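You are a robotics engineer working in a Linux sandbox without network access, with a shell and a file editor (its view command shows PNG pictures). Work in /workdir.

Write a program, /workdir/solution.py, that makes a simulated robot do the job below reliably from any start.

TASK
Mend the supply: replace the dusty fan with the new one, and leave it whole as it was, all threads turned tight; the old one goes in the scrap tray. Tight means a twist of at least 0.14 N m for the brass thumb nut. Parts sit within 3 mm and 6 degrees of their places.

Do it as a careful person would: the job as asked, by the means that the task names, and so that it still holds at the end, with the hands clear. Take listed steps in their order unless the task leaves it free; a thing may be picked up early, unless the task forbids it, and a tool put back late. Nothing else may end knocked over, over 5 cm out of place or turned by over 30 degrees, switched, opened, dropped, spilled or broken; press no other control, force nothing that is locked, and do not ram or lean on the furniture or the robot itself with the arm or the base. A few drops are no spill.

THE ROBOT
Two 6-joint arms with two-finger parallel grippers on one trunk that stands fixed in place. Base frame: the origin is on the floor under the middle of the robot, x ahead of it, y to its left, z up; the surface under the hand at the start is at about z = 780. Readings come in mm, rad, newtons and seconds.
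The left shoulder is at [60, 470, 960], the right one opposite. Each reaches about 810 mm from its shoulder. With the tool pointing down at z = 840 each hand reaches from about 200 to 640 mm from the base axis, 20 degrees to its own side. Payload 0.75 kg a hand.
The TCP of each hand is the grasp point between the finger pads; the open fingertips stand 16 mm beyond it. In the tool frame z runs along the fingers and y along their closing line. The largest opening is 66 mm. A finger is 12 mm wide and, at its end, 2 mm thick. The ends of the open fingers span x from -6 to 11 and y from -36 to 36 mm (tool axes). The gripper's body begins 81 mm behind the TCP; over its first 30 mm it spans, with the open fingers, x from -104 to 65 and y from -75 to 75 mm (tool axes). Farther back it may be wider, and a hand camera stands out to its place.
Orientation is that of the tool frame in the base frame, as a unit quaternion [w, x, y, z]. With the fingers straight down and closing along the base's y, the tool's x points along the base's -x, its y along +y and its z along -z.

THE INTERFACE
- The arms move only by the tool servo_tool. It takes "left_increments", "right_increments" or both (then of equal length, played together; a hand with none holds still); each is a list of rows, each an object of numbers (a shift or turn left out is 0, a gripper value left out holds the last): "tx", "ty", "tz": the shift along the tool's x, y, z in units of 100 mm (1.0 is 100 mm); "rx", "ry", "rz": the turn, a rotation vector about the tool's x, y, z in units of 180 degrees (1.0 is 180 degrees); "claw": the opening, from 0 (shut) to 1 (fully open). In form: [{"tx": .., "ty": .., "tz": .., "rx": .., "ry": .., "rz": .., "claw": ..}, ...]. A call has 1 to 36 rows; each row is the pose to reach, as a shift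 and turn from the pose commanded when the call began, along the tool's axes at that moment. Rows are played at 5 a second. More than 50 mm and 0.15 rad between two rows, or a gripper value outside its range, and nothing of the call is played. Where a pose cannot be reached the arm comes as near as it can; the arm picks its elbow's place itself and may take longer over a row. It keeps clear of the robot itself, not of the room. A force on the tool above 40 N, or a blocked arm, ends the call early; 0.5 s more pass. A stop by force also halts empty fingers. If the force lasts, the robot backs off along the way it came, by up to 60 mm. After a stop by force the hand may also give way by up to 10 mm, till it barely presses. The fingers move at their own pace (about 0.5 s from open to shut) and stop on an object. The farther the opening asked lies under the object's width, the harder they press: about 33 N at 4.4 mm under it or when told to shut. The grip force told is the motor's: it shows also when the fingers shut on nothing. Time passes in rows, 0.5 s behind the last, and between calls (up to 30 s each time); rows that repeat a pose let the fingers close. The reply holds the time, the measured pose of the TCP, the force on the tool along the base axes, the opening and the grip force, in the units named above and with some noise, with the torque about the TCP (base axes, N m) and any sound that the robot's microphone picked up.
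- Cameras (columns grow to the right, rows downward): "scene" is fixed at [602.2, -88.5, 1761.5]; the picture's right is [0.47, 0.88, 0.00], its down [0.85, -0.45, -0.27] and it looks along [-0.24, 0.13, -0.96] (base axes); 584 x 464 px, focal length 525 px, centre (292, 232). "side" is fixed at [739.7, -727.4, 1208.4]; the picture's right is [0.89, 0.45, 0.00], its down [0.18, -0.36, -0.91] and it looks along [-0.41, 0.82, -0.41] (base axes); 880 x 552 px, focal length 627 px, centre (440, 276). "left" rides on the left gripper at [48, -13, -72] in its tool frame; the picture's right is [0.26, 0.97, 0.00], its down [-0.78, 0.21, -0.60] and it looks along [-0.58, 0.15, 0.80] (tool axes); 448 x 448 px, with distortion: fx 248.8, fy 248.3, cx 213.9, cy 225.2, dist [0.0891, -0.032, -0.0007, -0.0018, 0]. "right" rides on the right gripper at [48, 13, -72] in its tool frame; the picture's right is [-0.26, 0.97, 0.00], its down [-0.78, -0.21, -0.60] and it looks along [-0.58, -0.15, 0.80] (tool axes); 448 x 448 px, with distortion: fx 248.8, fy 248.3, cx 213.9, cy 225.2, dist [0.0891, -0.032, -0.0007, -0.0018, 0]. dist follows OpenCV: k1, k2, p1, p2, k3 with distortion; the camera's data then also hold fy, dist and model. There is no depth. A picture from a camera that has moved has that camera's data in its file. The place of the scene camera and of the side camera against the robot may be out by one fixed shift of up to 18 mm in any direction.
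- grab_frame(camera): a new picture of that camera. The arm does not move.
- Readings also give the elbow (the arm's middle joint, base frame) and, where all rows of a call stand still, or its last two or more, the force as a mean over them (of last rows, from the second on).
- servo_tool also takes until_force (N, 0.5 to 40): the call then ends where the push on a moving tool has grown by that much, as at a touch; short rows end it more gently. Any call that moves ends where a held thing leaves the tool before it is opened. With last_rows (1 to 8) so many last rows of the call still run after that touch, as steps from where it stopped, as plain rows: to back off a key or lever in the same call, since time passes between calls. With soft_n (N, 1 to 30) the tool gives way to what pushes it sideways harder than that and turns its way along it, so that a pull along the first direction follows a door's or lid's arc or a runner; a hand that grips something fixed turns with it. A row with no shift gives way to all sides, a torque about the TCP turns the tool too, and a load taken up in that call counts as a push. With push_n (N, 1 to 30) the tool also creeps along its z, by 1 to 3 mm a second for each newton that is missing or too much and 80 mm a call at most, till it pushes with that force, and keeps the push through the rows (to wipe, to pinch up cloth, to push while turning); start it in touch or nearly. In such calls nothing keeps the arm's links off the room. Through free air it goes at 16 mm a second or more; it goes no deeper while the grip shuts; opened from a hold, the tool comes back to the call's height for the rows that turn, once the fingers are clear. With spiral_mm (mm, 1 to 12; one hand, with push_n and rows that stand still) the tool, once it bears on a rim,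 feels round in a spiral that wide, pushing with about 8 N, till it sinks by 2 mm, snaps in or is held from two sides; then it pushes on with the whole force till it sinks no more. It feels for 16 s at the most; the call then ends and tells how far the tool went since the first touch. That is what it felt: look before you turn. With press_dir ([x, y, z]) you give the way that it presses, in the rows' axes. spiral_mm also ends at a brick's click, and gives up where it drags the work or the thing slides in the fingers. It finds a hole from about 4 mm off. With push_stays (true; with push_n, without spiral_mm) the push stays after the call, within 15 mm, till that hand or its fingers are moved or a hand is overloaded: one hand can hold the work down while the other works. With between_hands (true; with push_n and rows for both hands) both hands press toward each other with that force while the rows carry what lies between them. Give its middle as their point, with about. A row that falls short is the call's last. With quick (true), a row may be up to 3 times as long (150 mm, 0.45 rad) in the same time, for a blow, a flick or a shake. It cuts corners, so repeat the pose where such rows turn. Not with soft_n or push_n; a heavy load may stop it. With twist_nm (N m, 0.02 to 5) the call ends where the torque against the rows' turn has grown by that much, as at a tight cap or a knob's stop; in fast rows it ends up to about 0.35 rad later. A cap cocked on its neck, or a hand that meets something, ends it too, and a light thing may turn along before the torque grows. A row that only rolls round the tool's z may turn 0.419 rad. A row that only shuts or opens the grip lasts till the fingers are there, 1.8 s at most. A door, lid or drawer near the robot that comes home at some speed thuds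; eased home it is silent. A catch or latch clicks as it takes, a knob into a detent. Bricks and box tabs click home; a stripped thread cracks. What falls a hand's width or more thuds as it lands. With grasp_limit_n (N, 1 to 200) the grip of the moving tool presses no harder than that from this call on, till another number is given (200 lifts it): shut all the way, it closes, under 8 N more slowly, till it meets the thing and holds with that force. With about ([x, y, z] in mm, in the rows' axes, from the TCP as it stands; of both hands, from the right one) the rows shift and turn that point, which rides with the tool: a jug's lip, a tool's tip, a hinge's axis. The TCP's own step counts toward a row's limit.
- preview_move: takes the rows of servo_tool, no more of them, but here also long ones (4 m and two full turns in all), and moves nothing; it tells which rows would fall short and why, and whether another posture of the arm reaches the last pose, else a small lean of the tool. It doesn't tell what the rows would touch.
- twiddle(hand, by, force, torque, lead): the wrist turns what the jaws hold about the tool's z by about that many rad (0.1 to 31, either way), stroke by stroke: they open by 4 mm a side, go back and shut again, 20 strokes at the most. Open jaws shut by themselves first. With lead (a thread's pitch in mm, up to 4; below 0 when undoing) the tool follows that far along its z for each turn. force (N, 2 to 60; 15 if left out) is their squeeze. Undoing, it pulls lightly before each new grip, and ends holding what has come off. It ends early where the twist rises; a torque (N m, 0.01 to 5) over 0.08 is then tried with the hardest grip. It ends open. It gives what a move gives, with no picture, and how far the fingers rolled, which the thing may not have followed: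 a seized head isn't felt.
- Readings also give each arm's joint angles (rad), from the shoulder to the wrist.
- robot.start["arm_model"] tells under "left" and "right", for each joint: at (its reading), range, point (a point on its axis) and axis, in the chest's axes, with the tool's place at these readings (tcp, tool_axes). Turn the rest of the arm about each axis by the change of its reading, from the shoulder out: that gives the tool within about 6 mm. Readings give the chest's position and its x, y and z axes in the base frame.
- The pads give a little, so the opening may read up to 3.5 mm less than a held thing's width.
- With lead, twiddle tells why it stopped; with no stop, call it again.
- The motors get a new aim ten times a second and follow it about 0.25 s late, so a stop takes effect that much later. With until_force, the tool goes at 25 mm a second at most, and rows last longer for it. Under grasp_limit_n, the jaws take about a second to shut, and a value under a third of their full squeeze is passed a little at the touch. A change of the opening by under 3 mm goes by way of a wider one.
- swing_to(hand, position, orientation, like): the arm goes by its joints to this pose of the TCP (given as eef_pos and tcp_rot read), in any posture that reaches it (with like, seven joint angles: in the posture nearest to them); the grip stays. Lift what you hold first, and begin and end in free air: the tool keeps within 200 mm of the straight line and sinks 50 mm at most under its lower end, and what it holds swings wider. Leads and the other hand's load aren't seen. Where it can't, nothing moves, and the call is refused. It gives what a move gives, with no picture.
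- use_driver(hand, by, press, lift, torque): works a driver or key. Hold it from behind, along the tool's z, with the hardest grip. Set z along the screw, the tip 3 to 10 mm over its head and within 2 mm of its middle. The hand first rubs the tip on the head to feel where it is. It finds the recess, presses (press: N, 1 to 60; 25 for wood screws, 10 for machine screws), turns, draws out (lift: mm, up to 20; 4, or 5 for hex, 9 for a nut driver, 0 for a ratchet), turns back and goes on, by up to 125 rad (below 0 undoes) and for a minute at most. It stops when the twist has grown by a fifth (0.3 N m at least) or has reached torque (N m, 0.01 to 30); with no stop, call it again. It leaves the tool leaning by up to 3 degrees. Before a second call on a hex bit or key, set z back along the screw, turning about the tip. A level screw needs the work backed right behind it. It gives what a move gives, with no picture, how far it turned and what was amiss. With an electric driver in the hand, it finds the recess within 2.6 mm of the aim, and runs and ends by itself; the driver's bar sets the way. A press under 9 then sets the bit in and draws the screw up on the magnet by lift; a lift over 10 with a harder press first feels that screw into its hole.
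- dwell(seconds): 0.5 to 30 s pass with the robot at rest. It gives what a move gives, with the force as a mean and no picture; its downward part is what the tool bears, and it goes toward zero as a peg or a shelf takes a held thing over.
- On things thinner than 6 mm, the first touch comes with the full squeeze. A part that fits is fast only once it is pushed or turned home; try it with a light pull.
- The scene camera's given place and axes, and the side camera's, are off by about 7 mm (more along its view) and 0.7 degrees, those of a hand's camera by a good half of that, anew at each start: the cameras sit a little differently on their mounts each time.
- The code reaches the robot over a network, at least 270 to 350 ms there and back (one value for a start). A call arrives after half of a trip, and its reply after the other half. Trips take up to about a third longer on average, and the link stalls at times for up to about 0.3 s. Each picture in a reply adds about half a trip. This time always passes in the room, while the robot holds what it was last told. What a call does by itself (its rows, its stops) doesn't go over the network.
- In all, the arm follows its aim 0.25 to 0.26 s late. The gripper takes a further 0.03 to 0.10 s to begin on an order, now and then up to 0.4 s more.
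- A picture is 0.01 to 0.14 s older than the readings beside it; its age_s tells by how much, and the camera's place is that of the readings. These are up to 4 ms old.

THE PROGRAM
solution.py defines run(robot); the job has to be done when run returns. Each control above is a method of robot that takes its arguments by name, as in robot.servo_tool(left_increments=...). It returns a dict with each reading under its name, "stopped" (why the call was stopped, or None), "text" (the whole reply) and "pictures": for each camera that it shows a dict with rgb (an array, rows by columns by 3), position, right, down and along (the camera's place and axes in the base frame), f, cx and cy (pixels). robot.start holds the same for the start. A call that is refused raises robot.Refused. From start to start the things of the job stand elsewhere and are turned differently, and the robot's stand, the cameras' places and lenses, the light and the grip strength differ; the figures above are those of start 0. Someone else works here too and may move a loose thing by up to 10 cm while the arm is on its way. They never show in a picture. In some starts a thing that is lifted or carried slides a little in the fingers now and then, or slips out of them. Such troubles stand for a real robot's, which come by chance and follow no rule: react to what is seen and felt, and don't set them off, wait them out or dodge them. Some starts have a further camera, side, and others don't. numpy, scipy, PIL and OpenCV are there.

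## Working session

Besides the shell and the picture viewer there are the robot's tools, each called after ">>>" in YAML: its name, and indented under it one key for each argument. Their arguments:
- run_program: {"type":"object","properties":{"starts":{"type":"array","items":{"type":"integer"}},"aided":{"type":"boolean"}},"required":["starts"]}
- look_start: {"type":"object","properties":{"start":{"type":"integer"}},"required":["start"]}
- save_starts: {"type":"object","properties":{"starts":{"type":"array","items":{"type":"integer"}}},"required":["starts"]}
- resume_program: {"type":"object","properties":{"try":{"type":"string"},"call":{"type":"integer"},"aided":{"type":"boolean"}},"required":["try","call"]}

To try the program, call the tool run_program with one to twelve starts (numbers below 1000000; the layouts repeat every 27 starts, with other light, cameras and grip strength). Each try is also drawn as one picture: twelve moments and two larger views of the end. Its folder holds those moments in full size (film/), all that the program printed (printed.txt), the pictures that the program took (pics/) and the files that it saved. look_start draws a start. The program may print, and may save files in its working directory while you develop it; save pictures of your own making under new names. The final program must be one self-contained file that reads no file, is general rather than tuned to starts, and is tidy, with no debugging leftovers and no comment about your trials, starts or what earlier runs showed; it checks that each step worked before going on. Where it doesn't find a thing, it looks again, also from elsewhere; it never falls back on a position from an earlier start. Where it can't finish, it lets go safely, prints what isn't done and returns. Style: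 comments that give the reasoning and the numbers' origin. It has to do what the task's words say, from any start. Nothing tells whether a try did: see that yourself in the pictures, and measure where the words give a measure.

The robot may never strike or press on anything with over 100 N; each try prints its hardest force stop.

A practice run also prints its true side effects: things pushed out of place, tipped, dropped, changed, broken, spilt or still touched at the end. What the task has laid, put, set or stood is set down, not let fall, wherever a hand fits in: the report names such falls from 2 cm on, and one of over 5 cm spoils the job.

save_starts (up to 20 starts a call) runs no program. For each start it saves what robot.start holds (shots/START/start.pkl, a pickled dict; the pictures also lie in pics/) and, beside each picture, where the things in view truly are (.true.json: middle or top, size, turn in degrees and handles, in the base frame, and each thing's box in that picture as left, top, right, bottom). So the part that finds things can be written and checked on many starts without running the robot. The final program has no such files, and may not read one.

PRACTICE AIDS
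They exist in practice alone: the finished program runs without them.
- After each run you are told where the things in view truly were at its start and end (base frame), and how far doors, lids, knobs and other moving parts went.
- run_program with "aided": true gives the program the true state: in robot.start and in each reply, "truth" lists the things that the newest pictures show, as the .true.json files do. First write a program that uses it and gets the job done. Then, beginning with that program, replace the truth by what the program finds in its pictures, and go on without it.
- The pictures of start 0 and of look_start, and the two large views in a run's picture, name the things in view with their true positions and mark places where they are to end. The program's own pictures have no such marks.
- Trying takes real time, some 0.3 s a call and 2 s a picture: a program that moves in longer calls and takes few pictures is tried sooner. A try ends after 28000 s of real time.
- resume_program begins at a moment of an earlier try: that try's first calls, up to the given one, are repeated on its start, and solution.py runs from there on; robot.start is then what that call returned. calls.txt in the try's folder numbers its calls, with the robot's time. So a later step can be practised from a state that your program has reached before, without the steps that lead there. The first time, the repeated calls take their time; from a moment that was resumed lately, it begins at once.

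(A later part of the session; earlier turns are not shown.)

```bash
cd /workdir && cat src/i_hands.py; cat src/z_run.py; cat dev.py
```

```text
# ---------------------------------------------------------------------------------------------
# Finding things, taking them and setting them down
# ---------------------------------------------------------------------------------------------

TRAVEL = TABLE_Z + 140      # a carried part then passes 25 mm over the nuts
LEANING = 130.0             # the reach that a hand of 200 mm gains by leaning 40 degrees


def backed_off(T, distance):
    return T @ shift(0, 0, -distance)


class Hands:
    """Both arms at the bench.  One works at a time, while the other rests before its shoulder."""

    def __init__(self, robot):
        self.robot, latest = robot, dict(robot.start)
        self.arms = [Arm(robot, side, latest) for side in ("left", "right")]
        self.bench = Bench()
        self.supply = self.bench.supply
        self.label = None       # the old fan's print, as it lay on the supply

    # --- moving about

    @staticmethod
    def rest_pose(arm):
        return flat(320, 0.95 * arm.chain.shoulder[1], 1010, 0) @ DOWN

    @staticmethod
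    def rise(arm):
        """Up to the height for travel.  After a stop, a swing on the spot makes the leads good again."""
        if arm.tool[2, 3] < TRAVEL - 8:
            arm.raise_by(TRAVEL - arm.tool[2, 3], step=15)
        if arm.lead_before_stop is not None:
            arm.swing(arm.joints)

    def park(self, arm):
        if norm(difference(self.rest_pose(arm), arm.tool)[:2]) > 40:
            self.rise(arm)
            arm.move(self.rest_pose(arm))

    def travel(self, arm, goal, gap=None):
        """Up, across and down to a pose, with the other arm out of the way."""
        self.park(self.arms[arm is self.arms[0]])
        self.rise(arm)
        arm.move(shift(0, 0, max(TRAVEL - goal[2, 3], 0)) @ goal, gap)
        if goal[2, 3] < TRAVEL - 3:
            arm.move(goal, step=18)

    @staticmethod
    def align(arm, look, goal, side, height, turn=3.0, tries=10):
        """Looks and corrects till the tool, or the part in it, is at goal() within these mm and
        degrees.  The bounds widen with each try, up to twice as much.

        A fine correction tilts the tool, so a miss of over 7 mm or a tilt that has built up takes a
        full move.  Joints that break free overshoot, so a correction aims 15 % short."""
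        for attempt in range(tries + 1):
            look()
            carried = arm.hold if arm.held else np.eye(4)
            target = arm.leaned(goal() @ inv(carried))
            d = difference(target @ carried, arm.tool @ carried)
            miss = max(norm(d[:2]) / side, abs(d[2]) / height, np.degrees(abs(d[5])) / turn)
            if norm(d[:3]) > 7 or np.degrees(norm(d[3:5])) > 2.5 + 0.5 * attempt:
                arm.move(target, step=8)
            elif miss < 1 + (attempt / tries) ** 2:
                return
            else:
                arm.correct(0.85 * d, 0.7 * height)
        raise Trouble(f"the {arm.side} hand does not settle in its place")

    # --- looking

    def scene(self):
        for arm in self.arms:
            self.park(arm)
        return View(self.robot.grab_frame(camera="scene")["pictures"]["scene"])

    def sightings(self, finder):
        """Where a finder sees its thing: from the scene camera, and then from the hands held high."""
        place = finder(self.scene())
        if place is not None:
            yield shift(*self.bench.offset) @ place
        for part_way, arm in itertools.product((0.35, 0.05, 0.65), self.arms):
            self.travel(arm, flat(230, part_way * arm.chain.shoulder[1], 1060, 0) @ DOWN)
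            place = finder(arm.picture())
            if place is not None:
                yield place

    def see_supply(self, arm, doubt=8):
        """Takes the supply's place from a new picture, and gives that picture.  It is light and
        stands loose, so any touch may have moved it.  A fit to anything else scores 0.65 at most."""
        for _ in range(2):
            view = arm.picture()
            fit = self.supply.fit(view, inv(arm.camera) @ self.supply.place, arm.in_front(), doubt)
            if fit.score >= 0.74:
                seat = fit.T @ shift(*SEAT)
                arm.level_by(seat)
                arm.gauge_by(seat, TABLE_Z + LID_HEIGHT)
                self.supply.place = arm.sees(seat, TABLE_Z + LID_HEIGHT) @ shift(*-SEAT)
                return view
        raise Unseen("supply")

    def visit_supply(self, arm, gap=None):
        """Looks at the supply from either side, from where the whole lid is in the picture; failing
        that, wherever else it is sighted."""
        last = self.supply.place
        for place in itertools.chain([last], self.sightings(supply_in_scene)):
            self.supply.place = place
            poses = [self.supply.at((12, 0), 92, yaw) for yaw in ACROSS]
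            for T in sorted((T for T in poses if arm.chain.slack(T) > -LEANING), key=lambda T: abs(roll_at(arm, T))):
                self.travel(arm, T, gap)
                with contextlib.suppress(Unseen):
                    return self.see_supply(arm, 45)
            self.supply.place = last
        raise Unseen("supply")

    def fit_part(self, arm, view, part, place, doubt, turn=15):
        """A part within doubt (mm) and turn (degrees) of this place, in the camera's frame; or None.
        It has to lie level at that height, as far as the readings' errors tell: they may be out by
        9 degrees, and by 14 mm and a further tenth of the way across from the camera."""
        sigma = (30, 30, 4, 2, 2, 0.01) if part.kind.round else (30, 30, 6, 2, 2, 10)
        # No thing lies within the outline of another: a fan's hub looks much like a nut.
        others = [(other.place, other.kind.half[0] + 4) for other in self.bench.loose([part, self.bench.tray])]
        if part in self.bench.nuts:
            others += [(self.supply.at(STUDS[stud], NUT_SEATED), NUT_RADIUS + 4) for stud in self.supply.nuts]
        # The dust has nearly the wood's colour, so half of the old fan's outline may not show.
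        best, least = None, 0.6 if part.kind is OLD_FAN else 0.72
        # From some sides a nut glints white, so only a wide search insists on its colour.
        may_glint = part.kind.round and doubt < 50
        hidden = view.mask(arm.in_front())
        for fit in part.kind.fits(view, inv(arm.camera) @ place, hidden, doubt, sigma, turn):
            seen = arm.camera @ fit.T
            leeway = 14 + 0.1 * norm((seen - arm.camera)[:2, 3])
            if (fit.score >= least and abs(seen[2, 3] - place[2, 3]) < leeway and tilt_of(seen) < 9
                    and (part.kind is TRAY or all(norm((seen - T)[:3, 3]) > far for T, far in others))
                    and (may_glint or part.kind.has_its_colour(view, fit.T, hidden))):
                best, least = fit.T, fit.score
                if least >= 0.8:
                    break
        return best @ self.right_way_round(view, best) if best is not None and part.kind is NEW_FAN else best

    def right_way_round(self, view, T):
        """The quarter turn that makes the new fan's label read as the old one's did.  The seat has
        contacts on one side, so the fan has to go on that way round.  The right turn leads the others
        by 0.25 or more in a clear picture; a blurred one leaves the turn as it was."""
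        turns = [flat(0, 0, 0, yaw) for yaw in QUARTERS]
        marks = [likeness(label_print(view, T @ turn), self.label) for turn in turns]
        second, best = np.sort(marks)[-2:]
        return turns[np.argmax(marks)] if best > second + 0.15 else np.eye(4)

    def see_part(self, arm, part, doubts=(8, 30)):
        """Takes a lying part's place from a new picture.  One that was moved far may have any turn."""
        view = arm.picture()
        for doubt in doubts:
            turn = 15 if doubt < 60 else 180 / max(part.kind.symmetry, 1)
            T = self.fit_part(arm, view, part, part.place, doubt, turn)
            if T is not None:
                # A nut is too small to show its tilt, and it shows its distance only from close by.
                if not part.kind.round:
                    arm.level_by(T)
                if not part.kind.round or norm(T[:3, 3]) < 140:
                    arm.gauge_by(T, part.place[2, 3])
                part.place = arm.sees(T, part.place[2, 3])
                return view
        raise Unseen(part.kind.name)

    def find(self, arm, part, hover):
        """Looks for a part from a pose over its last place.  It may have been moved by 100 mm, or
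        have rolled; so failing that, from the scene camera and from two rings round that place."""
        if arm.chain.slack(hover) > -LEANING:
            self.travel(arm, hover, None if arm.held else FULL_GAP)
            with contextlib.suppress(Unseen):
                return self.see_part(arm, part, (45, 125))
        last, finder = part.place, {NEW_FAN: new_fan_in_scene, TRAY: tray_in_scene}.get(part.kind)
        sighted = self.sightings(finder) if finder else iter(())
        around = [(0, 0)] + [(far, bearing) for far in (70, 150) for bearing in QUARTERS]
        guesses = itertools.chain(((place, 0) for place in itertools.islice(sighted, 1)),
                                  ((shift(*rot((0, 0, b))[:, 0] * far) @ last, b) for far, b in around),
                                  ((place, 0) for place in sighted))
        for place, bearing in guesses:
            above = flat(*place[:2, 3], TRAVEL + 25, bearing) @ DOWN
            looker = arm if arm.held else max(self.arms, key=lambda a: a.chain.slack(above) + 60 * (a is arm))
            if looker.chain.slack(above) > -LEANING:
                self.travel(looker, above, None if looker.held else FULL_GAP)
                part.place = place
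                with contextlib.suppress(Unseen):
                    return self.see_part(looker, part, (100,))
                part.place = last
        raise Unseen(part.kind.name)

    @staticmethod
    def see_held(arm, view):
        """Measures how the part sits in the jaws; gives whether it shows.  The pads leave it free
        to slide along them and to pivot about their closing line."""
        kind = HELD_NUT if arm.held.kind.round else arm.held.kind
        sigma = (3, 0.5, 1.5, 0.7, 3, 0.01) if kind.round else (3, 3, 3, 3, 3, 2)
        hidden, best = view.mask(arm.fingers()), None
        for pivot, z, x in itertools.product(np.radians([0, 10, -10]), (0, 4, -4), (0, 4, -4, 8, -8)):
            slid = shift(x, 0, z) @ shift(*PADS) @ pose(rot((0, pivot, 0))) @ shift(*-PADS)
            guess = arm.mount @ slid @ arm.hold
            fit = kind.refined(view, guess, hidden, sigma, guess)
            # Another pose has to fit clearly better to be believed.
            best = fit if best is None or fit.score > best.score + 0.05 else best
            if best.score >= 0.8:
                break
        if best.score >= 0.65:
            arm.hold = inv(arm.mount) @ best.T
        return best.score >= 0.65

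    # --- carrying

    def fetch(self, part, plan):
        """Takes a lying part by the route that plan(arms) gives once the part has been seen.

        It is seen from 115 mm, where the picture takes in any likely error, and then from 65 mm.
        Each look may change the best route.  If that is to the other arm, it stays with that one:
        the arms see a place some mm apart, and would else send each other to and fro."""
        arms = self.arms
        route = plan(arms)
        for _ in range(3):
            arm = route.arm if route else max(arms, key=lambda a: a.chain.slack(part.place @ DOWN))
            self.find(arm, part, backed_off(part.place @ (route.grasp if route else grasp(part.kind, 0)), 115))
            route = plan(arms)
            if route and route.arm is arm:
                self.travel(arm, backed_off(part.place @ route.grasp, 65), FULL_GAP)
                self.see_part(arm, part, (20, 125))
                route = plan(arms)
            if route and route.arm is arm:
                break
            route = route or plan(self.arms)
            arms = [route.arm] if route else self.arms
        else:
            raise Trouble(f"no hand can get at the {part.kind.name}")
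        G = route.grasp
        if norm(difference(backed_off(part.place @ G, 65), arm.tool) / [20, 20, 20, 0.3, 0.3, 0.3]) > 1:
            self.travel(arm, backed_off(part.place @ G, 65))
            self.see_part(arm, part)
        self.close_in(arm, part.kind, lambda: part.place @ G, lambda: self.see_part(arm, part))
        arm.grip(part, part.place)
        arm.raise_by(45, step=8)
        part.place = None
        return route

    def close_in(self, arm, kind, goal, look):
        """Lowers the open jaws round a part till the tool is at goal().  They are lined up while the
        fingertips are still over the part's top.  A free move ends 7 mm short at the most; if this
        one is shorter, a finger stands on the part, and going on would tip it over."""
        for _ in range(3):
            arm.move(backed_off(goal(), 28), kind.opening, step=12)
            self.align(arm, look, lambda: backed_off(goal(), 28), 2.2, 3.5)
            arm.move(backed_off(goal(), 4), step=7)
            if (inv(goal()) @ arm.tool)[2, 3] > -4 - 9:
                return self.align(arm, look, goal, 1.2 if kind.round else 1.8, 1.5)
        raise Trouble(f"the {arm.side} hand does not get round the {kind.name}")

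    def set_down(self, arm, goal, gap):
        """Lowers the held part on to a level place till it is borne, lets go, and sees that it lies there."""
        part = arm.held
        self.travel(arm, shift(0, 0, 45) @ goal @ inv(arm.hold))
        self.see_held(arm, arm.picture())
        arm.move(shift(0, 0, 7) @ goal @ inv(arm.hold), step=6, free=False)
        # The readings' error in height differs by up to 4 mm from place to place.
        borne_at = arm.touch_down((arm.tool @ arm.hold - goal)[2, 3] + 10) - 10
        if abs(borne_at) > 8:
            self.bench.keep_off(goal)
            raise Trouble(f"the {part.kind.name} is not borne at the height of its place")
        lying = arm.tool @ arm.hold
        part.place = flat(*lying[:2, 3], goal[2, 3], yaw_of(lying))
        arm.let_go(gap)
        arm.raise_by(40, step=10)
        self.see_part(arm, part)

    def lay_aside(self, arm, taker, quarters=QUARTERS):
        """Lays the held part on the table for the arm called taker, which will take it in one of these turns."""
        part = arm.held
        route = self.bench.onto_table(part, arm.tool @ arm.hold, [Route(arm, inv(arm.hold), None, 0)], taker, quarters)
        if route is None:
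            raise Trouble(f"there is no free place for the {part.kind.name}")
        self.set_down(arm, route.goal, part.kind.opening)


def run(robot):
    Job(robot).mend()
import glob,pickle,cv2,numpy as np,mont
from truth import truth
np.set_printoptions(precision=2,suppress=True,linewidth=200)
def load(upto='y'):
    src=''.join(open(f).read() for f in sorted(glob.glob('/workdir/src/*.py')) if f.split('/')[-1][0]<=upto)
    g={}; exec(compile(src,'src','exec'),g); return g
globals().update({k:v for k,v in load().items() if not k.startswith('__')})
def start(i): return pickle.load(open(f'/workdir/shots/{i}/start.pkl','rb'))
def draw(view,fits,s=2,gamma=0.8,box=None):
    im=cv2.resize((255*view.rgb[:,:,::-1]**gamma).astype('u1'),None,fx=s,fy=s,interpolation=cv2.INTER_CUBIC)
    for f in fits:
        if f is None: continue
        for p,ok in zip(view.project(apply(f.T,f.edges.points)),f.agrees):
            cv2.circle(im,tuple((((p+.5)*s-.5)*16).round().astype(int)),14,(0,255,0) if ok else (0,0,255),-1,cv2.LINE_AA,4)
    if box: im=im[box[1]*s:box[3]*s,box[0]*s:box[2]*s]
    return im
def deg(v): return np.r_[v[:3],np.degrees(v[3:])]
def rectify(view,T,x0,x1,y0,y1,s=8,z=0,gamma=1):
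    X,Y=np.meshgrid(np.arange(x0,x1,1/s),np.arange(y1,y0,-1/s))
    q=view.project(apply(T,np.stack([X,Y,0*X+z],-1))).astype('f4')
    im=cv2.remap((255*view.rgb[:,:,::-1]**gamma).astype('u1'),q,None,cv2.INTER_CUBIC)
    st=5 if s>=10 else 10
    for x in range(-200,201,st):
        cv2.line(im,(int((x-x0)*s),0),(int((x-x0)*s),10),(0,255,0)); cv2.putText(im,str(x),(int((x-x0)*s),22),0,.4,(0,255,0))
        cv2.line(im,(0,int((y1-x)*s)),(10,int((y1-x)*s)),(0,255,0)); cv2.putText(im,str(x),(12,int((y1-x)*s)),0,.4,(0,255,0))
    return im
def log(run): return pickle.load(open(f'/workdir/runs/{run}/log.pkl','rb'))
def pic(L,n):
    l=[l for l in L if l['name']=='grab_frame' and l['n']>=n][0]
    return l,View(list(l['r']['pictures'].values())[0])
def show(run,ns,box=None,s=1,cols=3,gamma=0.8):
    L=log(run) if isinstance(run,str) else run; ims=[]
    for n in ns:
        l,v=pic(L,n); im=draw(v,[],s=s,gamma=gamma,box=box).copy(); cv2.putText(im,str(l['n']),(3,14),0,.5,(0,255,0)); ims.append(im)
    mont.mont(ims,'/workdir/v/m.png',cols,1)

import json,os,functools
from PIL import Image
@functools.lru_cache(64)
def frames(run):
    """call number -> (log entry, png path)"""
    L=log(run); G=[l for l in L if l['name']=='grab_frame']
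    files=sorted(f for f in glob.glob(f'/workdir/runs/{run}/pics/*.png') if not os.path.basename(f).startswith('000_'))
    assert len(files)==len(G),(len(files),len(G))
    return {l['n']:(l,f) for l,f in zip(G,files)}
def pic(run,n):
    F=frames(run); n=min(k for k in F if k>=n); l,f=F[n]
    p=dict(list(l['r']['pictures'].values())[0]); p['rgb']=np.array(Image.open(f).convert('RGB'))
    return l,View(p)
def show(items,box=None,s=1,cols=3,gamma=0.8):
    ims=[]
    for run,n in items:
        l,v=pic(run,n); im=draw(v,[],s=s,gamma=gamma,box=box).copy(); cv2.putText(im,f"{run[-7:]} {l['n']}",(3,14),0,.5,(0,255,0)); ims.append(im)
    mont.mont(ims,'/workdir/v/m.png',cols,1)
KINDS={k.name:k for k in (NUT,GUARD,OLD_FAN,NEW_FAN,TRAY)}
def refit(l,v):
    """the logged fits of a picture, as Fit objects for drawing"""
    out=[]
    for f in l.get('fits',[]):
        fingers=[apply(f['mount'],s) for s in finger_solids(f['gap'])]
        if f['kind']=='lid':
            S=Supply(); S.place=np.eye(4); S.parts=[KINDS[p] for p in f['parts']]; S.nuts=f['nuts']
            front=fingers+([apply(f['mount']@f['hold'],KINDS[f['held']].solid(1.5))] if f['held'] else [])
            e=S.edges_in(v,f['T'],front)[0]
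        else:
            k=KINDS[f['kind'].replace('held ','')]; e=k.edges_from(inv(f['T'])[:3,3]).visible(v,f['T'],v.mask(fingers))
        t,nrm,found=match_edges(v,e,f['T'],1.5)
        out.append(Fit(f['T'],e,found&(np.abs(np.sum((v.project(apply(f['T'],e.points))-t)*nrm,1))<0.8)))
    return out
def showfits(items,box=None,s=2,cols=2,gamma=0.7):
    ims=[]
    for run,n in items:
        l,v=pic(run,n); im=draw(v,refit(l,v),s=s,gamma=gamma,box=box).copy(); cv2.putText(im,f"{run[-7:]} {l['n']}",(3,14),0,.5,(0,255,0)); ims.append(im)
    mont.mont(ims,'/workdir/v/m.png',cols,1)
def share(fit,*groups):
    c=np.isin(fit.edges.group,groups) if groups else np.ones(len(fit.agrees),bool)
    return float(fit.agrees[c].mean()) if c.sum()>=4 else 0.0
Fit.share=share
def rawpic(run,n):
    f=glob.glob(f'/workdir/runs/{run}/pics/{n:03d}_*.png')[0]; d=json.load(open(f[:-4]+'.json')); d['rgb']=np.array(Image.open(f).convert('RGB')); return View(d)
```

```bash
cd /workdir && sed -n 1,290p src/j_job.py
```

```text
# ---------------------------------------------------------------------------------------------
# The job
# ---------------------------------------------------------------------------------------------

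STROKE = 2.8            # a stroke rolls the wrist from minus to plus this, of its 3.05 rad
PITCH = 0.7             # of the M4 studs
NUT_GRIP = 20.0         # the TCP over a nut's underside; the fingertips then clear the guard by 5 mm
LIGHT_GRIP = 17.0       # this opening asked on a nut presses with some 15 N, and lets it centre itself
TIGHT = 0.22            # N m: the 0.14 that is asked, and 0.08 for the wrist's friction in the reading
ATTEMPTS = 7            # for each step


class Job(Hands):
    def __init__(self, robot):
        super().__init__(robot)
        self.worker = None      # the arm that works at the supply
        self.tight = set()      # the studs whose nuts have been tightened
        self.stroke = STROKE

    # --- getting ready

    def survey(self):
        """Clears the scene camera's view, finds the things in it, and then the supply from close by."""
        for arm in self.arms:
            arm.calibrate(View(self.robot.start["pictures"][arm.side]))
            self.rise(arm)
            arm.swing(arm.chain.inverse(self.rest_pose(arm), arm.chain.facing(self.rest_pose(arm))))
        bench, supply = self.bench, self.supply
        bench.bare = bare_table(self.scene())
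        for thing, name, finder in ((supply, "supply", supply_in_scene), (bench.tray, TRAY.name, tray_in_scene),
                                    (bench.new_fan, NEW_FAN.name, new_fan_in_scene)):
            thing.place = next(self.sightings(finder), None)
            if thing.place is None:
                raise Unseen(name)
        sighted = supply.place
        self.choose_worker()
        self.visit_supply(self.worker, FULL_GAP)
        self.choose_worker()
        # The scene camera is out by 40 mm at most, and by the same for all things.
        if norm((supply.place - sighted)[:2, 3]) < 45:
            bench.offset[:2] = (supply.place - sighted)[:2, 3]
        for part in bench.loose():
            part.place = shift(*bench.offset) @ part.place
        supply.home = supply.place

    def choose_worker(self):
        self.worker = max(self.arms, key=lambda arm: min(self.slack_at(arm, stud) for stud in (0, 1)))

    def slack_at(self, arm, stud):
        """The arm's slack with its hand upright over a stud, as high as it has to lift a nut there."""
        return arm.chain.slack(arm.as_read(self.supply.at(STUDS[stud], 58)))

    def studs(self):
        """The stud that is farther from the worker, and the nearer one."""
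        return sorted((0, 1), key=lambda stud: self.slack_at(self.worker, stud))

    def slide(self, goal):
        """Slides the supply to a place.  The jaws take the fan and the guard across the supply's width,
        so that it can neither tip over its long side nor swivel.  They may lean a little for reach."""
        arm = self.worker
        self.visit_supply(arm, FULL_GAP)

        def cost(G):
            ends = [place @ shift(*SEAT) @ G for place in (self.supply.place, goal)]
            short = LEAST_SLACK + 4 - min(arm.chain.slack(arm.as_read(T)) for T in ends)
            return 2 * max(short, 0) + tilt_of(G @ DOWN) + 100 * (max(abs(roll_at(arm, T)) for T in ends) > STROKE)
        grasps = [shift(0, 0, FAN_HEIGHT - 4) @ grasp(GUARD, yaw, lean) for yaw in (0, np.pi) for lean in (0, 6, -6)]
        G = min(grasps, key=cost)
        self.travel(arm, backed_off(self.seat(0) @ G, 55))
        self.see_supply(arm, 20)
        self.close_in(arm, GUARD, lambda: self.seat(0) @ G, lambda: self.see_supply(arm))
        arm.set_gap(0)
        # Aiming 2 mm high keeps the arm's weight off the supply.  The drag holds the soft arm back by
        # up to 20 mm, so a second move aims beyond the goal by what the first fell short.
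        grip, beyond = inv(self.supply.place) @ arm.tool, np.zeros(2)
        for _ in range(2):
            arm.move(shift(*beyond, 2) @ goal @ grip, step=3, free=False)
            beyond = np.clip((goal @ grip - arm.tool)[:2, 3], -20, 20)
        arm.relax()
        arm.tap(4)
        reached = arm.tool @ inv(grip)
        self.supply.place = flat(*reached[:2, 3], goal[2, 3], yaw_of(reached))
        arm.let_go(FULL_GAP)
        arm.raise_by(40, step=8)
        self.see_supply(arm, 20)

    def draw_near(self):
        """Brings the supply so near that the hand can stand upright over both nuts, with 8 mm to
        spare for the drift that the work brings."""
        for _ in range(3):
            far = self.studs()[0]
            short = LEAST_SLACK + 6 - self.slack_at(self.worker, far)
            if short > 0:
                way = (self.worker.chain.shoulder - apply(self.supply.place, STUDS[far])) * [1, 1, 0]
                self.slide(shift(*unit(way) * (short + 8)) @ self.supply.place)

    def out_of_place(self):
        """The supply may end 50 mm and 30 degrees from where it stood; half of that is kept in hand."""
        d = difference(self.supply.place, self.supply.home)
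        return norm(d[:2]) > 25 or np.degrees(abs(d[5])) > 15

    def push_back(self):
        """Slides the supply back to within 12 mm of where it stood, which is easier to reach."""
        way = (self.supply.place - self.supply.home)[:3, 3]
        self.slide(shift(*unit(way) * min(norm(way), 12)) @ self.supply.home)
        if self.out_of_place():
            raise Trouble("the supply does not go back to its place")

    # --- nuts

    @property
    def stroke_rise(self):
        return PITCH * self.stroke / np.pi

    def over_stud(self, stud, z):
        """The tool upright over a stud, turned as it is now."""
        return self.worker.in_line(self.supply.at(STUDS[stud], z)) @ DOWN

    def grip_height(self, stud):
        return min(self.supply.nuts[stud], NUT_FREE) + NUT_GRIP

    def centre_on_nut(self, stud):
        """Jaws that shut off the nut's axis push the supply aside by as much, and wobble it as they turn."""
        arm = self.worker
        self.align(arm, lambda: self.see_supply(arm), lambda: self.over_stud(stud, self.grip_height(stud)), 1.3, 2.0)

    def round_nut(self, stud, roll):
        """Brings the open jaws down round a nut on its stud, with the wrist at this roll."""
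        arm = self.worker
        self.travel(arm, self.over_stud(stud, 90))
        arm.roll_to(roll, arm.resting, NUT.opening)
        self.see_supply(arm, 20)
        arm.move(self.over_stud(stud, self.grip_height(stud) + 24), step=10)
        self.see_supply(arm)
        arm.move(self.over_stud(stud, self.grip_height(stud) + 2), step=7)
        self.centre_on_nut(stud)

    def new_grip(self, stud, roll):
        """Opens the jaws round a nut and turns them back for the next stroke."""
        arm = self.worker
        if (inv(self.supply.place) @ arm.tool)[2, 3] - TIP < NUT_SEATED + 2.5:      # the tips would sweep the guard
            arm.let_go(NUT.opening)
            arm.tap(-4)
        arm.roll_to(roll, arm.resting, NUT.opening)
        self.centre_on_nut(stud)

    def nut_height(self, stud):
        """How high a nut stands over the lid by a new picture, to 1.2 mm; None if it is not on this stud."""
        arm = self.worker
        view = self.see_supply(arm)
        guess = self.supply.place @ shift(*STUDS[stud][:2], min(self.supply.nuts.get(stud, NUT_FREE), NUT_FREE))
        T = self.fit_part(arm, view, Part(NUT), guess, 4)
        seen = None if T is None else (inv(self.supply.place) @ arm.camera @ T)[:3, 3] - STUDS[stud]
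        return seen[2] if T is not None and norm(seen[:2]) < 2.5 else None

    def take_off_nut(self, stud):
        """The thread holds for 4 mm, or seven strokes.  From then on each stroke ends with a light pull."""
        arm, nuts = self.worker, self.supply.nuts
        self.draw_near()
        self.round_nut(stud, self.stroke)
        for _ in range(12):
            # Only breaking the nut loose and lifting it need the hard grip.
            seated, free = nuts[stud] == NUT_SEATED, nuts[stud] + self.stroke_rise > NUT_FREE + 0.2
            arm.roll_to(-self.stroke, arm.resting, 0 if seated or free else LIGHT_GRIP)
            nuts[stud] += self.stroke_rise
            if free and self.nut_comes_off(stud):
                return self.lay_aside(arm, arm)
            self.new_grip(stud, self.stroke)
        raise Trouble("a nut does not come off")

    def comes_away(self):
        """Tries the held nut with a pull of 9 mm.  It is free if it gains 3.5 mm on the lid, over twice
        the picture's error; else the supply has come along, and is set down again."""
        arm = self.worker
        start, height = arm.read, self.held_on_lid()[2, 3]
        arm.raise_by(9, step=2.5, free=False)
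        if self.held_on_lid()[2, 3] > height + 3.5:
            return True
        arm.tap(arm.read[2, 3] - start[2, 3])
        return False

    def nut_comes_off(self, stud):
        """Ends holding the nut, or with the jaws open round it."""
        arm = self.worker
        self.see_supply(arm)
        arm.grip(self.bench.nuts[stud], self.supply.place @ shift(*STUDS[stud][:2], NUT_FREE))
        height = self.supply.nuts.pop(stud)
        if self.comes_away():
            return True
        self.supply.nuts[stud] = height
        arm.let_go(NUT.opening)
        return False

    def nut_has_caught(self, stud):
        """A held nut's height shows to 1.5 mm, and one that rests on the stud's tip is 4 mm higher."""
        x, y, z = self.held_on_lid()[:3, 3] - STUDS[stud]
        return (z < NUT_FREE + 1.3 and np.hypot(x, y) < 2.5) or not self.comes_away()

    def start_nut(self, stud):
        """Sets the held nut on a stud and gives it its first stroke."""
        arm = self.worker
        for _ in range(3):
            self.travel(arm, self.over_stud(stud, 90))
            arm.roll_to(-self.stroke, arm.resting, None)
            self.thread_on(STUDS[stud], lambda z: arm.in_line(self.supply.at(STUDS[stud], z)))
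            arm.roll_to(self.stroke, arm.bearing(0.002), None)
            if self.nut_has_caught(stud):
                return
        raise Trouble("a nut does not catch on its thread")

    def put_on_nut(self, stud):
        """Starts a nut on its stud, sees that it stays there, and runs it down till it is a stroke or
        less from the guard."""
        arm, nut, nuts = self.worker, self.bench.nuts[stud], self.supply.nuts
        self.draw_near()
        self.make_ready(nut, STUDS[stud], 0, QUARTERS)
        self.visit_supply(arm)
        self.start_nut(stud)
        arm.held, nuts[stud] = None, NUT_FREE - self.stroke_rise
        self.new_grip(stud, -self.stroke)
        if self.nut_height(stud) is None:
            del nuts[stud]
            return self.recover(arm, nut, self.supply.at(STUDS[stud], NUT_FREE))
        while nuts[stud] > NUT_SEATED + self.stroke_rise + 0.1:
            # With this lead the shoulder creeps down about as fast as the nut does.
            arm.roll_to(self.stroke, arm.bearing(-0.011), LIGHT_GRIP)
            nuts[stud] -= self.stroke_rise
            self.new_grip(stud, -self.stroke)

    def tighten(self, stud):
        """Turns a nut till it meets the guard, backs off, and comes up to the torque slowly.

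        The wrist's friction alone can pass for 0.06 N m, so the guard is felt for with 0.12.  That
        the twist rises at the same place twice shows that it is the nut's.  It grows by 0.29 N m for
        each rad, so backing off by 0.9 rad takes it all out, and the stop's delay adds little in
        steps of 0.05 rad.  A picture then has to show the nut down on the guard."""
        arm = self.worker
        self.draw_near()
        self.round_nut(stud, -self.stroke)
        for _ in range(10):
            if arm.twist(self.stroke - arm.roll, 0.17, 0.12):
                self.new_grip(stud, 0.0)
                arm.roll_to(-0.9, arm.resting, 0)
                if arm.twist(1.75, 0.05, TIGHT) and arm.roll > -0.25:
                    break
            self.new_grip(stud, -self.stroke)
        else:
            raise Trouble("a nut does not get tight")
        arm.let_go(NUT.opening)
        height = self.nut_height(stud)
        if height is not None and height > NUT_SEATED + 2.2:
            self.supply.nuts[stud] = min(height, NUT_FREE) - 1
            self.take_off_nut(stud)
            raise Trouble("a nut binds before it meets the guard")
        self.supply.nuts[stud] = NUT_SEATED
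        self.tight.add(stud)

    # --- fans and guard

    def held_on_lid(self):
        """Looks, and gives the held part's pose in the lid's frame."""
        arm = self.worker
        if not any(self.see_held(arm, self.see_supply(arm)) for _ in range(2)):
            raise Trouble(f"the {arm.held.kind.name} has shifted in the jaws")
        return inv(self.supply.place) @ arm.tool @ arm.hold

    def seat(self, z):
        return self.supply.place @ shift(SEAT[0], SEAT[1], z)

    def along_studs(self, end):
        """Moves the held part to a height over the lid, with a look every 15 mm or less, so that
        the studs stay in line with its holes.  Gives the height that it has then."""
        arm = self.worker
        height = (arm.tool @ arm.hold - self.seat(0))[2, 3]
        for z in np.linspace(height, end, int(abs(end - height) / 15) + 2)[1:]:
            arm.move(self.seat(z) @ inv(arm.hold), step=3, free=False)
            height = self.held_on_lid()[2, 3]
        return height

    def lower_on(self):
        """Lowers the held part down the studs, the last 4 mm by touch; gives how far it stays over its seat."""
        floor = self.supply.height
        self.worker.touch_down(self.along_studs(floor + 4) - floor + 3)
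        return self.held_on_lid()[2, 3] - floor

    def leave_on(self):
        """Lets go of the part on the studs, and draws the fingers up clear of it."""
        self.supply.parts.append(self.worker.held.kind)
        self.worker.let_go(FULL_GAP)
```

```bash
cd /workdir && sed -n 290,540p src/j_job.py
```

```text
        self.worker.let_go(FULL_GAP)
        self.worker.raise_by(28, step=8)

    def lift_off(self):
        """Lifts the held part clear of the studs.  If the supply comes along, it is put back."""
        name = self.worker.held.kind.name
        if self.along_studs(STUD_HEIGHT + 8) < STUD_HEIGHT + 1:
            self.lower_on()
            self.leave_on()
            raise Trouble(f"the {name} sticks on the studs")

    def take_off(self, part):
        """Lifts the topmost part off the studs.  On the way it notes how the old fan's label reads."""
        arm, floor = self.worker, self.supply.height - part.kind.height
        self.visit_supply(arm, FULL_GAP)
        G = min((grasp(part.kind, yaw) for yaw in ACROSS), key=lambda G: abs(roll_at(arm, self.seat(floor) @ G)))
        self.close_in(arm, part.kind, lambda: self.seat(floor) @ G, lambda: self.see_supply(arm))
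        arm.grip(part, self.seat(floor))
        self.supply.parts.pop()
        view = arm.picture()
        self.see_held(arm, view)
        if part.kind is OLD_FAN and self.label is None:
            self.label = label_print(view, arm.mount @ arm.hold)
        self.lift_off()

    def take_off_guard(self):
        self.take_off(self.bench.guard)
        self.lay_aside(self.worker, self.worker, ACROSS)

    def scrap_old_fan(self):
        """Into the tray, by way of the table and with the other hand if need be."""
        bench, fan = self.bench, self.bench.old_fan
        arm = self.worker
        if OLD_FAN in self.supply.parts:
            self.take_off(fan)
        for _ in range(5):
            taker = max(self.arms, key=lambda a: a.chain.slack(bench.tray.place @ DOWN))
            if fan.place is not None:
                def plan(arms):
                    return bench.into_tray(bench.takes(fan, fan.place, arms, 40)) or bench.towards(fan, arms, taker)
                arm = self.fetch(fan, plan).arm
            if self.lay_in_tray(arm):
                return
            self.lay_aside(arm, taker)
        raise Trouble("the old fan cannot be brought to the tray")

    def lay_in_tray(self, arm):
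        """Lays the held fan in the tray, after two looks at that; gives False if this grasp does not
        reach there.  Between the tray's walls the jaws open by no more than 4.5 mm a side."""
        for look in (True, True, False):
            route = self.bench.into_tray([Route(arm, inv(arm.hold), None, 0)])
            if route is None:
                return False
            if look:
                self.find(arm, self.bench.tray, shift(0, 0, 95) @ route.goal @ route.grasp)
        self.set_down(arm, route.goal, 59)
        return True

    def make_ready(self, part, point, most_lean, quarters):
        """Gets a part into the worker's hand, upright; out of its reach, by way of the table."""
        bench = self.bench

        def plan(arms):
            direct = bench.takes(part, part.place, set(arms) & {self.worker}, most_lean, quarters)
            return bench.onto_supply(part, direct, point) or bench.towards(part, arms, self.worker, quarters)
        for _ in range(5):
            route = self.fetch(part, plan)
            if route.goal[2, 3] > TABLE_Z + LID_HEIGHT:
                return
            self.lay_aside(route.arm, self.worker, quarters)
        raise Trouble(f"the {part.kind.name} cannot be brought to the supply")

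    def thread_on(self, point, place):
        """Gets the studs' tips into the held part; place(z) is its pose in line with them.

        The tips are round and find the holes from about 1 mm off, so the part is aligned to half of
        that, 3 mm over them, and tapped down.  It is on if the picture shows it clearly under the
        tips and not beside them.  After two misses the aim goes round a ring of 1 mm."""
        arm = self.worker
        holes = np.zeros((1, 3)) if arm.held.kind.round else STUDS - SEAT
        self.travel(arm, place(STUD_HEIGHT + 22) @ inv(arm.hold))
        self.held_on_lid()
        arm.move(place(STUD_HEIGHT + 6) @ inv(arm.hold), step=7)
        for offset in [(0, 0, 0)] * 2 + [(np.cos(a), np.sin(a), 0) for a in np.arange(6) * 2.1 * np.pi / 3]:
            def goal():
                # The shoulder, which does the lowering, also draws the tool in a little.
                slope = arm.chain.forward(arm.joints)[1][:3, 1]
                over = max((arm.tool @ arm.hold - place(STUD_HEIGHT))[2, 3], 0)
                return shift(*(offset + over * slope / slope[2] * [1, 1, 0])) @ place(STUD_HEIGHT + 3)
            self.align(arm, self.held_on_lid, goal, 0.55, 1.6, 1.0, tries=14)
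            for _ in range(2):
                arm.tap(max((arm.tool @ arm.hold - place(NUT_FREE))[2, 3], 4.5))
                miss = apply(self.held_on_lid(), holes) - holes - point
                if miss[:, 2].max() < STUD_HEIGHT - 2:
                    break
            if miss[:, 2].max() < STUD_HEIGHT - 1.3 and np.linalg.norm(miss[:, :2], axis=1).max() < 1.8:
                return
            arm.tap(miss[:, 2].min() - STUD_HEIGHT - 4)
        raise Trouble(f"the {arm.held.kind.name} does not go on the studs")

    def mount(self, part):
        """Puts the new fan or the guard on the studs, and sees that it sits."""
        arm, floor = self.worker, self.supply.height
        self.make_ready(part, SEAT, 8, ACROSS)
        self.travel(arm, self.seat(75) @ inv(arm.hold))
        self.see_held(arm, self.see_supply(arm, 45))
        self.thread_on(SEAT, self.seat)
        if self.lower_on() > 3:
            self.lift_off()
            raise Trouble(f"the {part.kind.name} jams on the studs")
        self.leave_on()
        if not self.sits(part, floor, self.see_supply(arm)) and not self.sits(part, floor, self.visit_supply(arm)):
            self.take_off(part)
            raise Trouble(f"the {part.kind.name} does not sit in its place")

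    def sits(self, part, floor, view):
        """Does the worker's picture show the part on the studs, at this height?  The bounds are the
        holes' play and twice the picture's error."""
        T = self.fit_part(self.worker, view, part, self.seat(floor), 8)
        miss = None if T is None else small(inv(self.seat(floor)) @ self.worker.camera @ T)
        return T is not None and norm(miss[:2]) < 2 and abs(miss[2]) < 3 and np.degrees(norm(miss[3:])) < 5

    # --- the order of the steps, and what to do when one fails

    def to_do(self):
        """What is left to do, in its order: for each step its name, its method and what that takes.
        Both nuts are run down before either is tightened, so that the guard lies flat."""
        if self.supply.home is None:
            return [("find the supply and mend it", self.survey)]
        bench, parts, nuts = self.bench, self.supply.parts, self.supply.nuts
        far, near = self.studs()
        old = OLD_FAN in parts
        steps = [(part.place[2, 3] > TABLE_Z + 20, f"pick up the fallen {part.kind.name}", self.pick_up, part)
                 for part in bench.loose()]
        steps += [(old and far in nuts, "take off the far nut", self.take_off_nut, far),
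                  (old and near in nuts, "take off the near nut", self.take_off_nut, near),
                  (old and GUARD in parts, "take off the guard", self.take_off_guard),
                  (not bench.in_tray(bench.old_fan), "scrap the old fan", self.scrap_old_fan),
                  (NEW_FAN not in parts, "mount the new fan", self.mount, bench.new_fan),
                  (old or GUARD not in parts, "mount the guard", self.mount, bench.guard),
                  (old or near not in nuts, "put on the near nut", self.put_on_nut, near),
                  (old or far not in nuts, "put on the far nut", self.put_on_nut, far),
                  (far not in self.tight, "tighten the far nut", self.tighten, far),
                  (near not in self.tight, "tighten the near nut", self.tighten, near),
                  (self.out_of_place(), "put the supply back in its place", self.push_back)]
        return [step[1:] for step in steps if step[0]]

    def clear_hands(self):
        """After a failed step: both hands end empty and up, and every part's place is known."""
        for arm in self.arms:
            try:
                if arm.held:
                    self.put_away(arm)
            except Slipped:
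                part, last = arm.held, arm.tool @ arm.hold
                arm.let_go(FULL_GAP)
                self.recover(arm, part, last)
            if arm.gap < NUT.opening - 3:
                arm.let_go(NUT.opening)
            self.rise(arm)

    def put_away(self, arm):
        """Lays the held part on the table; a nut that is on a stud stays there."""
        arm.set_gap(0)
        if arm.held.kind.round:
            stud = self.bench.nuts.index(arm.held)
            seen = (inv(self.supply.place) @ arm.tool @ arm.hold)[:3, 3]
            if norm(seen - STUDS[stud] - (0, 0, NUT_FREE)) < 4 and self.nut_has_caught(stud):
                self.supply.nuts[stud] = NUT_FREE
                return arm.let_go(NUT.opening)
        arm.raise_by(max(TRAVEL - arm.tool[2, 3], 0), step=5, free=False)
        self.lay_aside(arm, self.worker)

    def recover(self, arm, part, last):
        """Finds where a part has come to lie that was lost at this pose: back in its place if that
        was over the studs, or on the table, or else somewhere on the supply."""
        if norm((last - self.seat(0))[:2, 3]) < 45:
            view = self.visit_supply(self.worker, FULL_GAP)
            if not part.kind.round and self.sits(part, self.supply.height, view):
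                return self.supply.parts.append(part.kind)
            if part.kind.round and self.nut_height(self.bench.nuts.index(part)) is not None:
                self.supply.nuts[self.bench.nuts.index(part)] = NUT_FREE
                return
        part.place = flat(*last[:2, 3], TABLE_Z, yaw_of(last))
        try:
            self.find(arm, part, flat(*last[:2, 3], TRAVEL + 10, yaw_of(arm.in_line(last))) @ DOWN)
        except Unseen:
            self.find_on_supply(part)

    def find_on_supply(self, part):
        """Looks from four sides for a part that rests on the topmost one, on the studs or on the lid."""
        arm, last = self.worker, part.place
        perches = self.seat(self.supply.height), self.seat(STUD_HEIGHT), self.supply.place @ shift(-25, 0, 0)
        for yaw in QUARTERS:
            self.travel(arm, self.supply.at((12, 0), 110, yaw), FULL_GAP)
            for perch in perches:
                part.place = perch
                with contextlib.suppress(Unseen):
                    return self.see_part(arm, part, (65,))
        part.place = last
        raise Unseen(part.kind.name)

    def pick_up(self, part):
        """Takes a fallen part off the supply and lays it on the table."""
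        # A stud may stand in a finger's way: a nut can be taken in any turn, the others off their middle.
        ways = (ALL_ROUND, (0,)) if part.kind.round else (QUARTERS, (0, 8, -8, 14, -14))

        def plan(arms):
            return min(self.bench.takes(part, part.place, arms, 8, *ways), key=lambda route: route.cost, default=None)
        self.lay_aside(self.fetch(part, plan).arm, self.worker)

    def leave(self, arm):
        """Parks an arm.  A part for which no place was found is set down on whatever is under it."""
        if arm.held:
            with contextlib.suppress(Slipped):
                arm.touch_down(arm.tool[2, 3] - TABLE_Z)
            arm.let_go(arm.held.kind.opening)
        self.park(arm)

    def mend(self):
        """Works through the steps till none is left or one has failed too often, and parks the arms."""
        failures, failed = collections.Counter(), False
        while (failed or self.to_do()) and max(failures.values(), default=0) < ATTEMPTS:
            name = "clear the hands"
            try:
                if failed:
                    self.clear_hands()
                    if self.supply.home is not None:
                        self.visit_supply(self.worker, FULL_GAP)
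                    failed = False
                if self.to_do():
                    name, step, *arguments = self.to_do()[0]
                    # A step that has failed takes shorter strokes, and so its looks from other sides.
                    self.stroke = STROKE - 0.4 * (failures[name] % 3)
                    step(*arguments)
            except Trouble as trouble:
                print(f"Trouble at '{name}': {trouble}.")
                failures[name] += 1
                failed = True
        for step, *arguments in [(self.clear_hands,)] + [(self.leave, arm) for arm in self.arms]:
            try:
                step(*arguments)
            except Trouble as trouble:
                print(f"Trouble at the end: {trouble}.")
        left = [step[0] for step in self.to_do()]
        print("Not done: " + ", ".join(left) + "." if left else "The supply is mended.")
```

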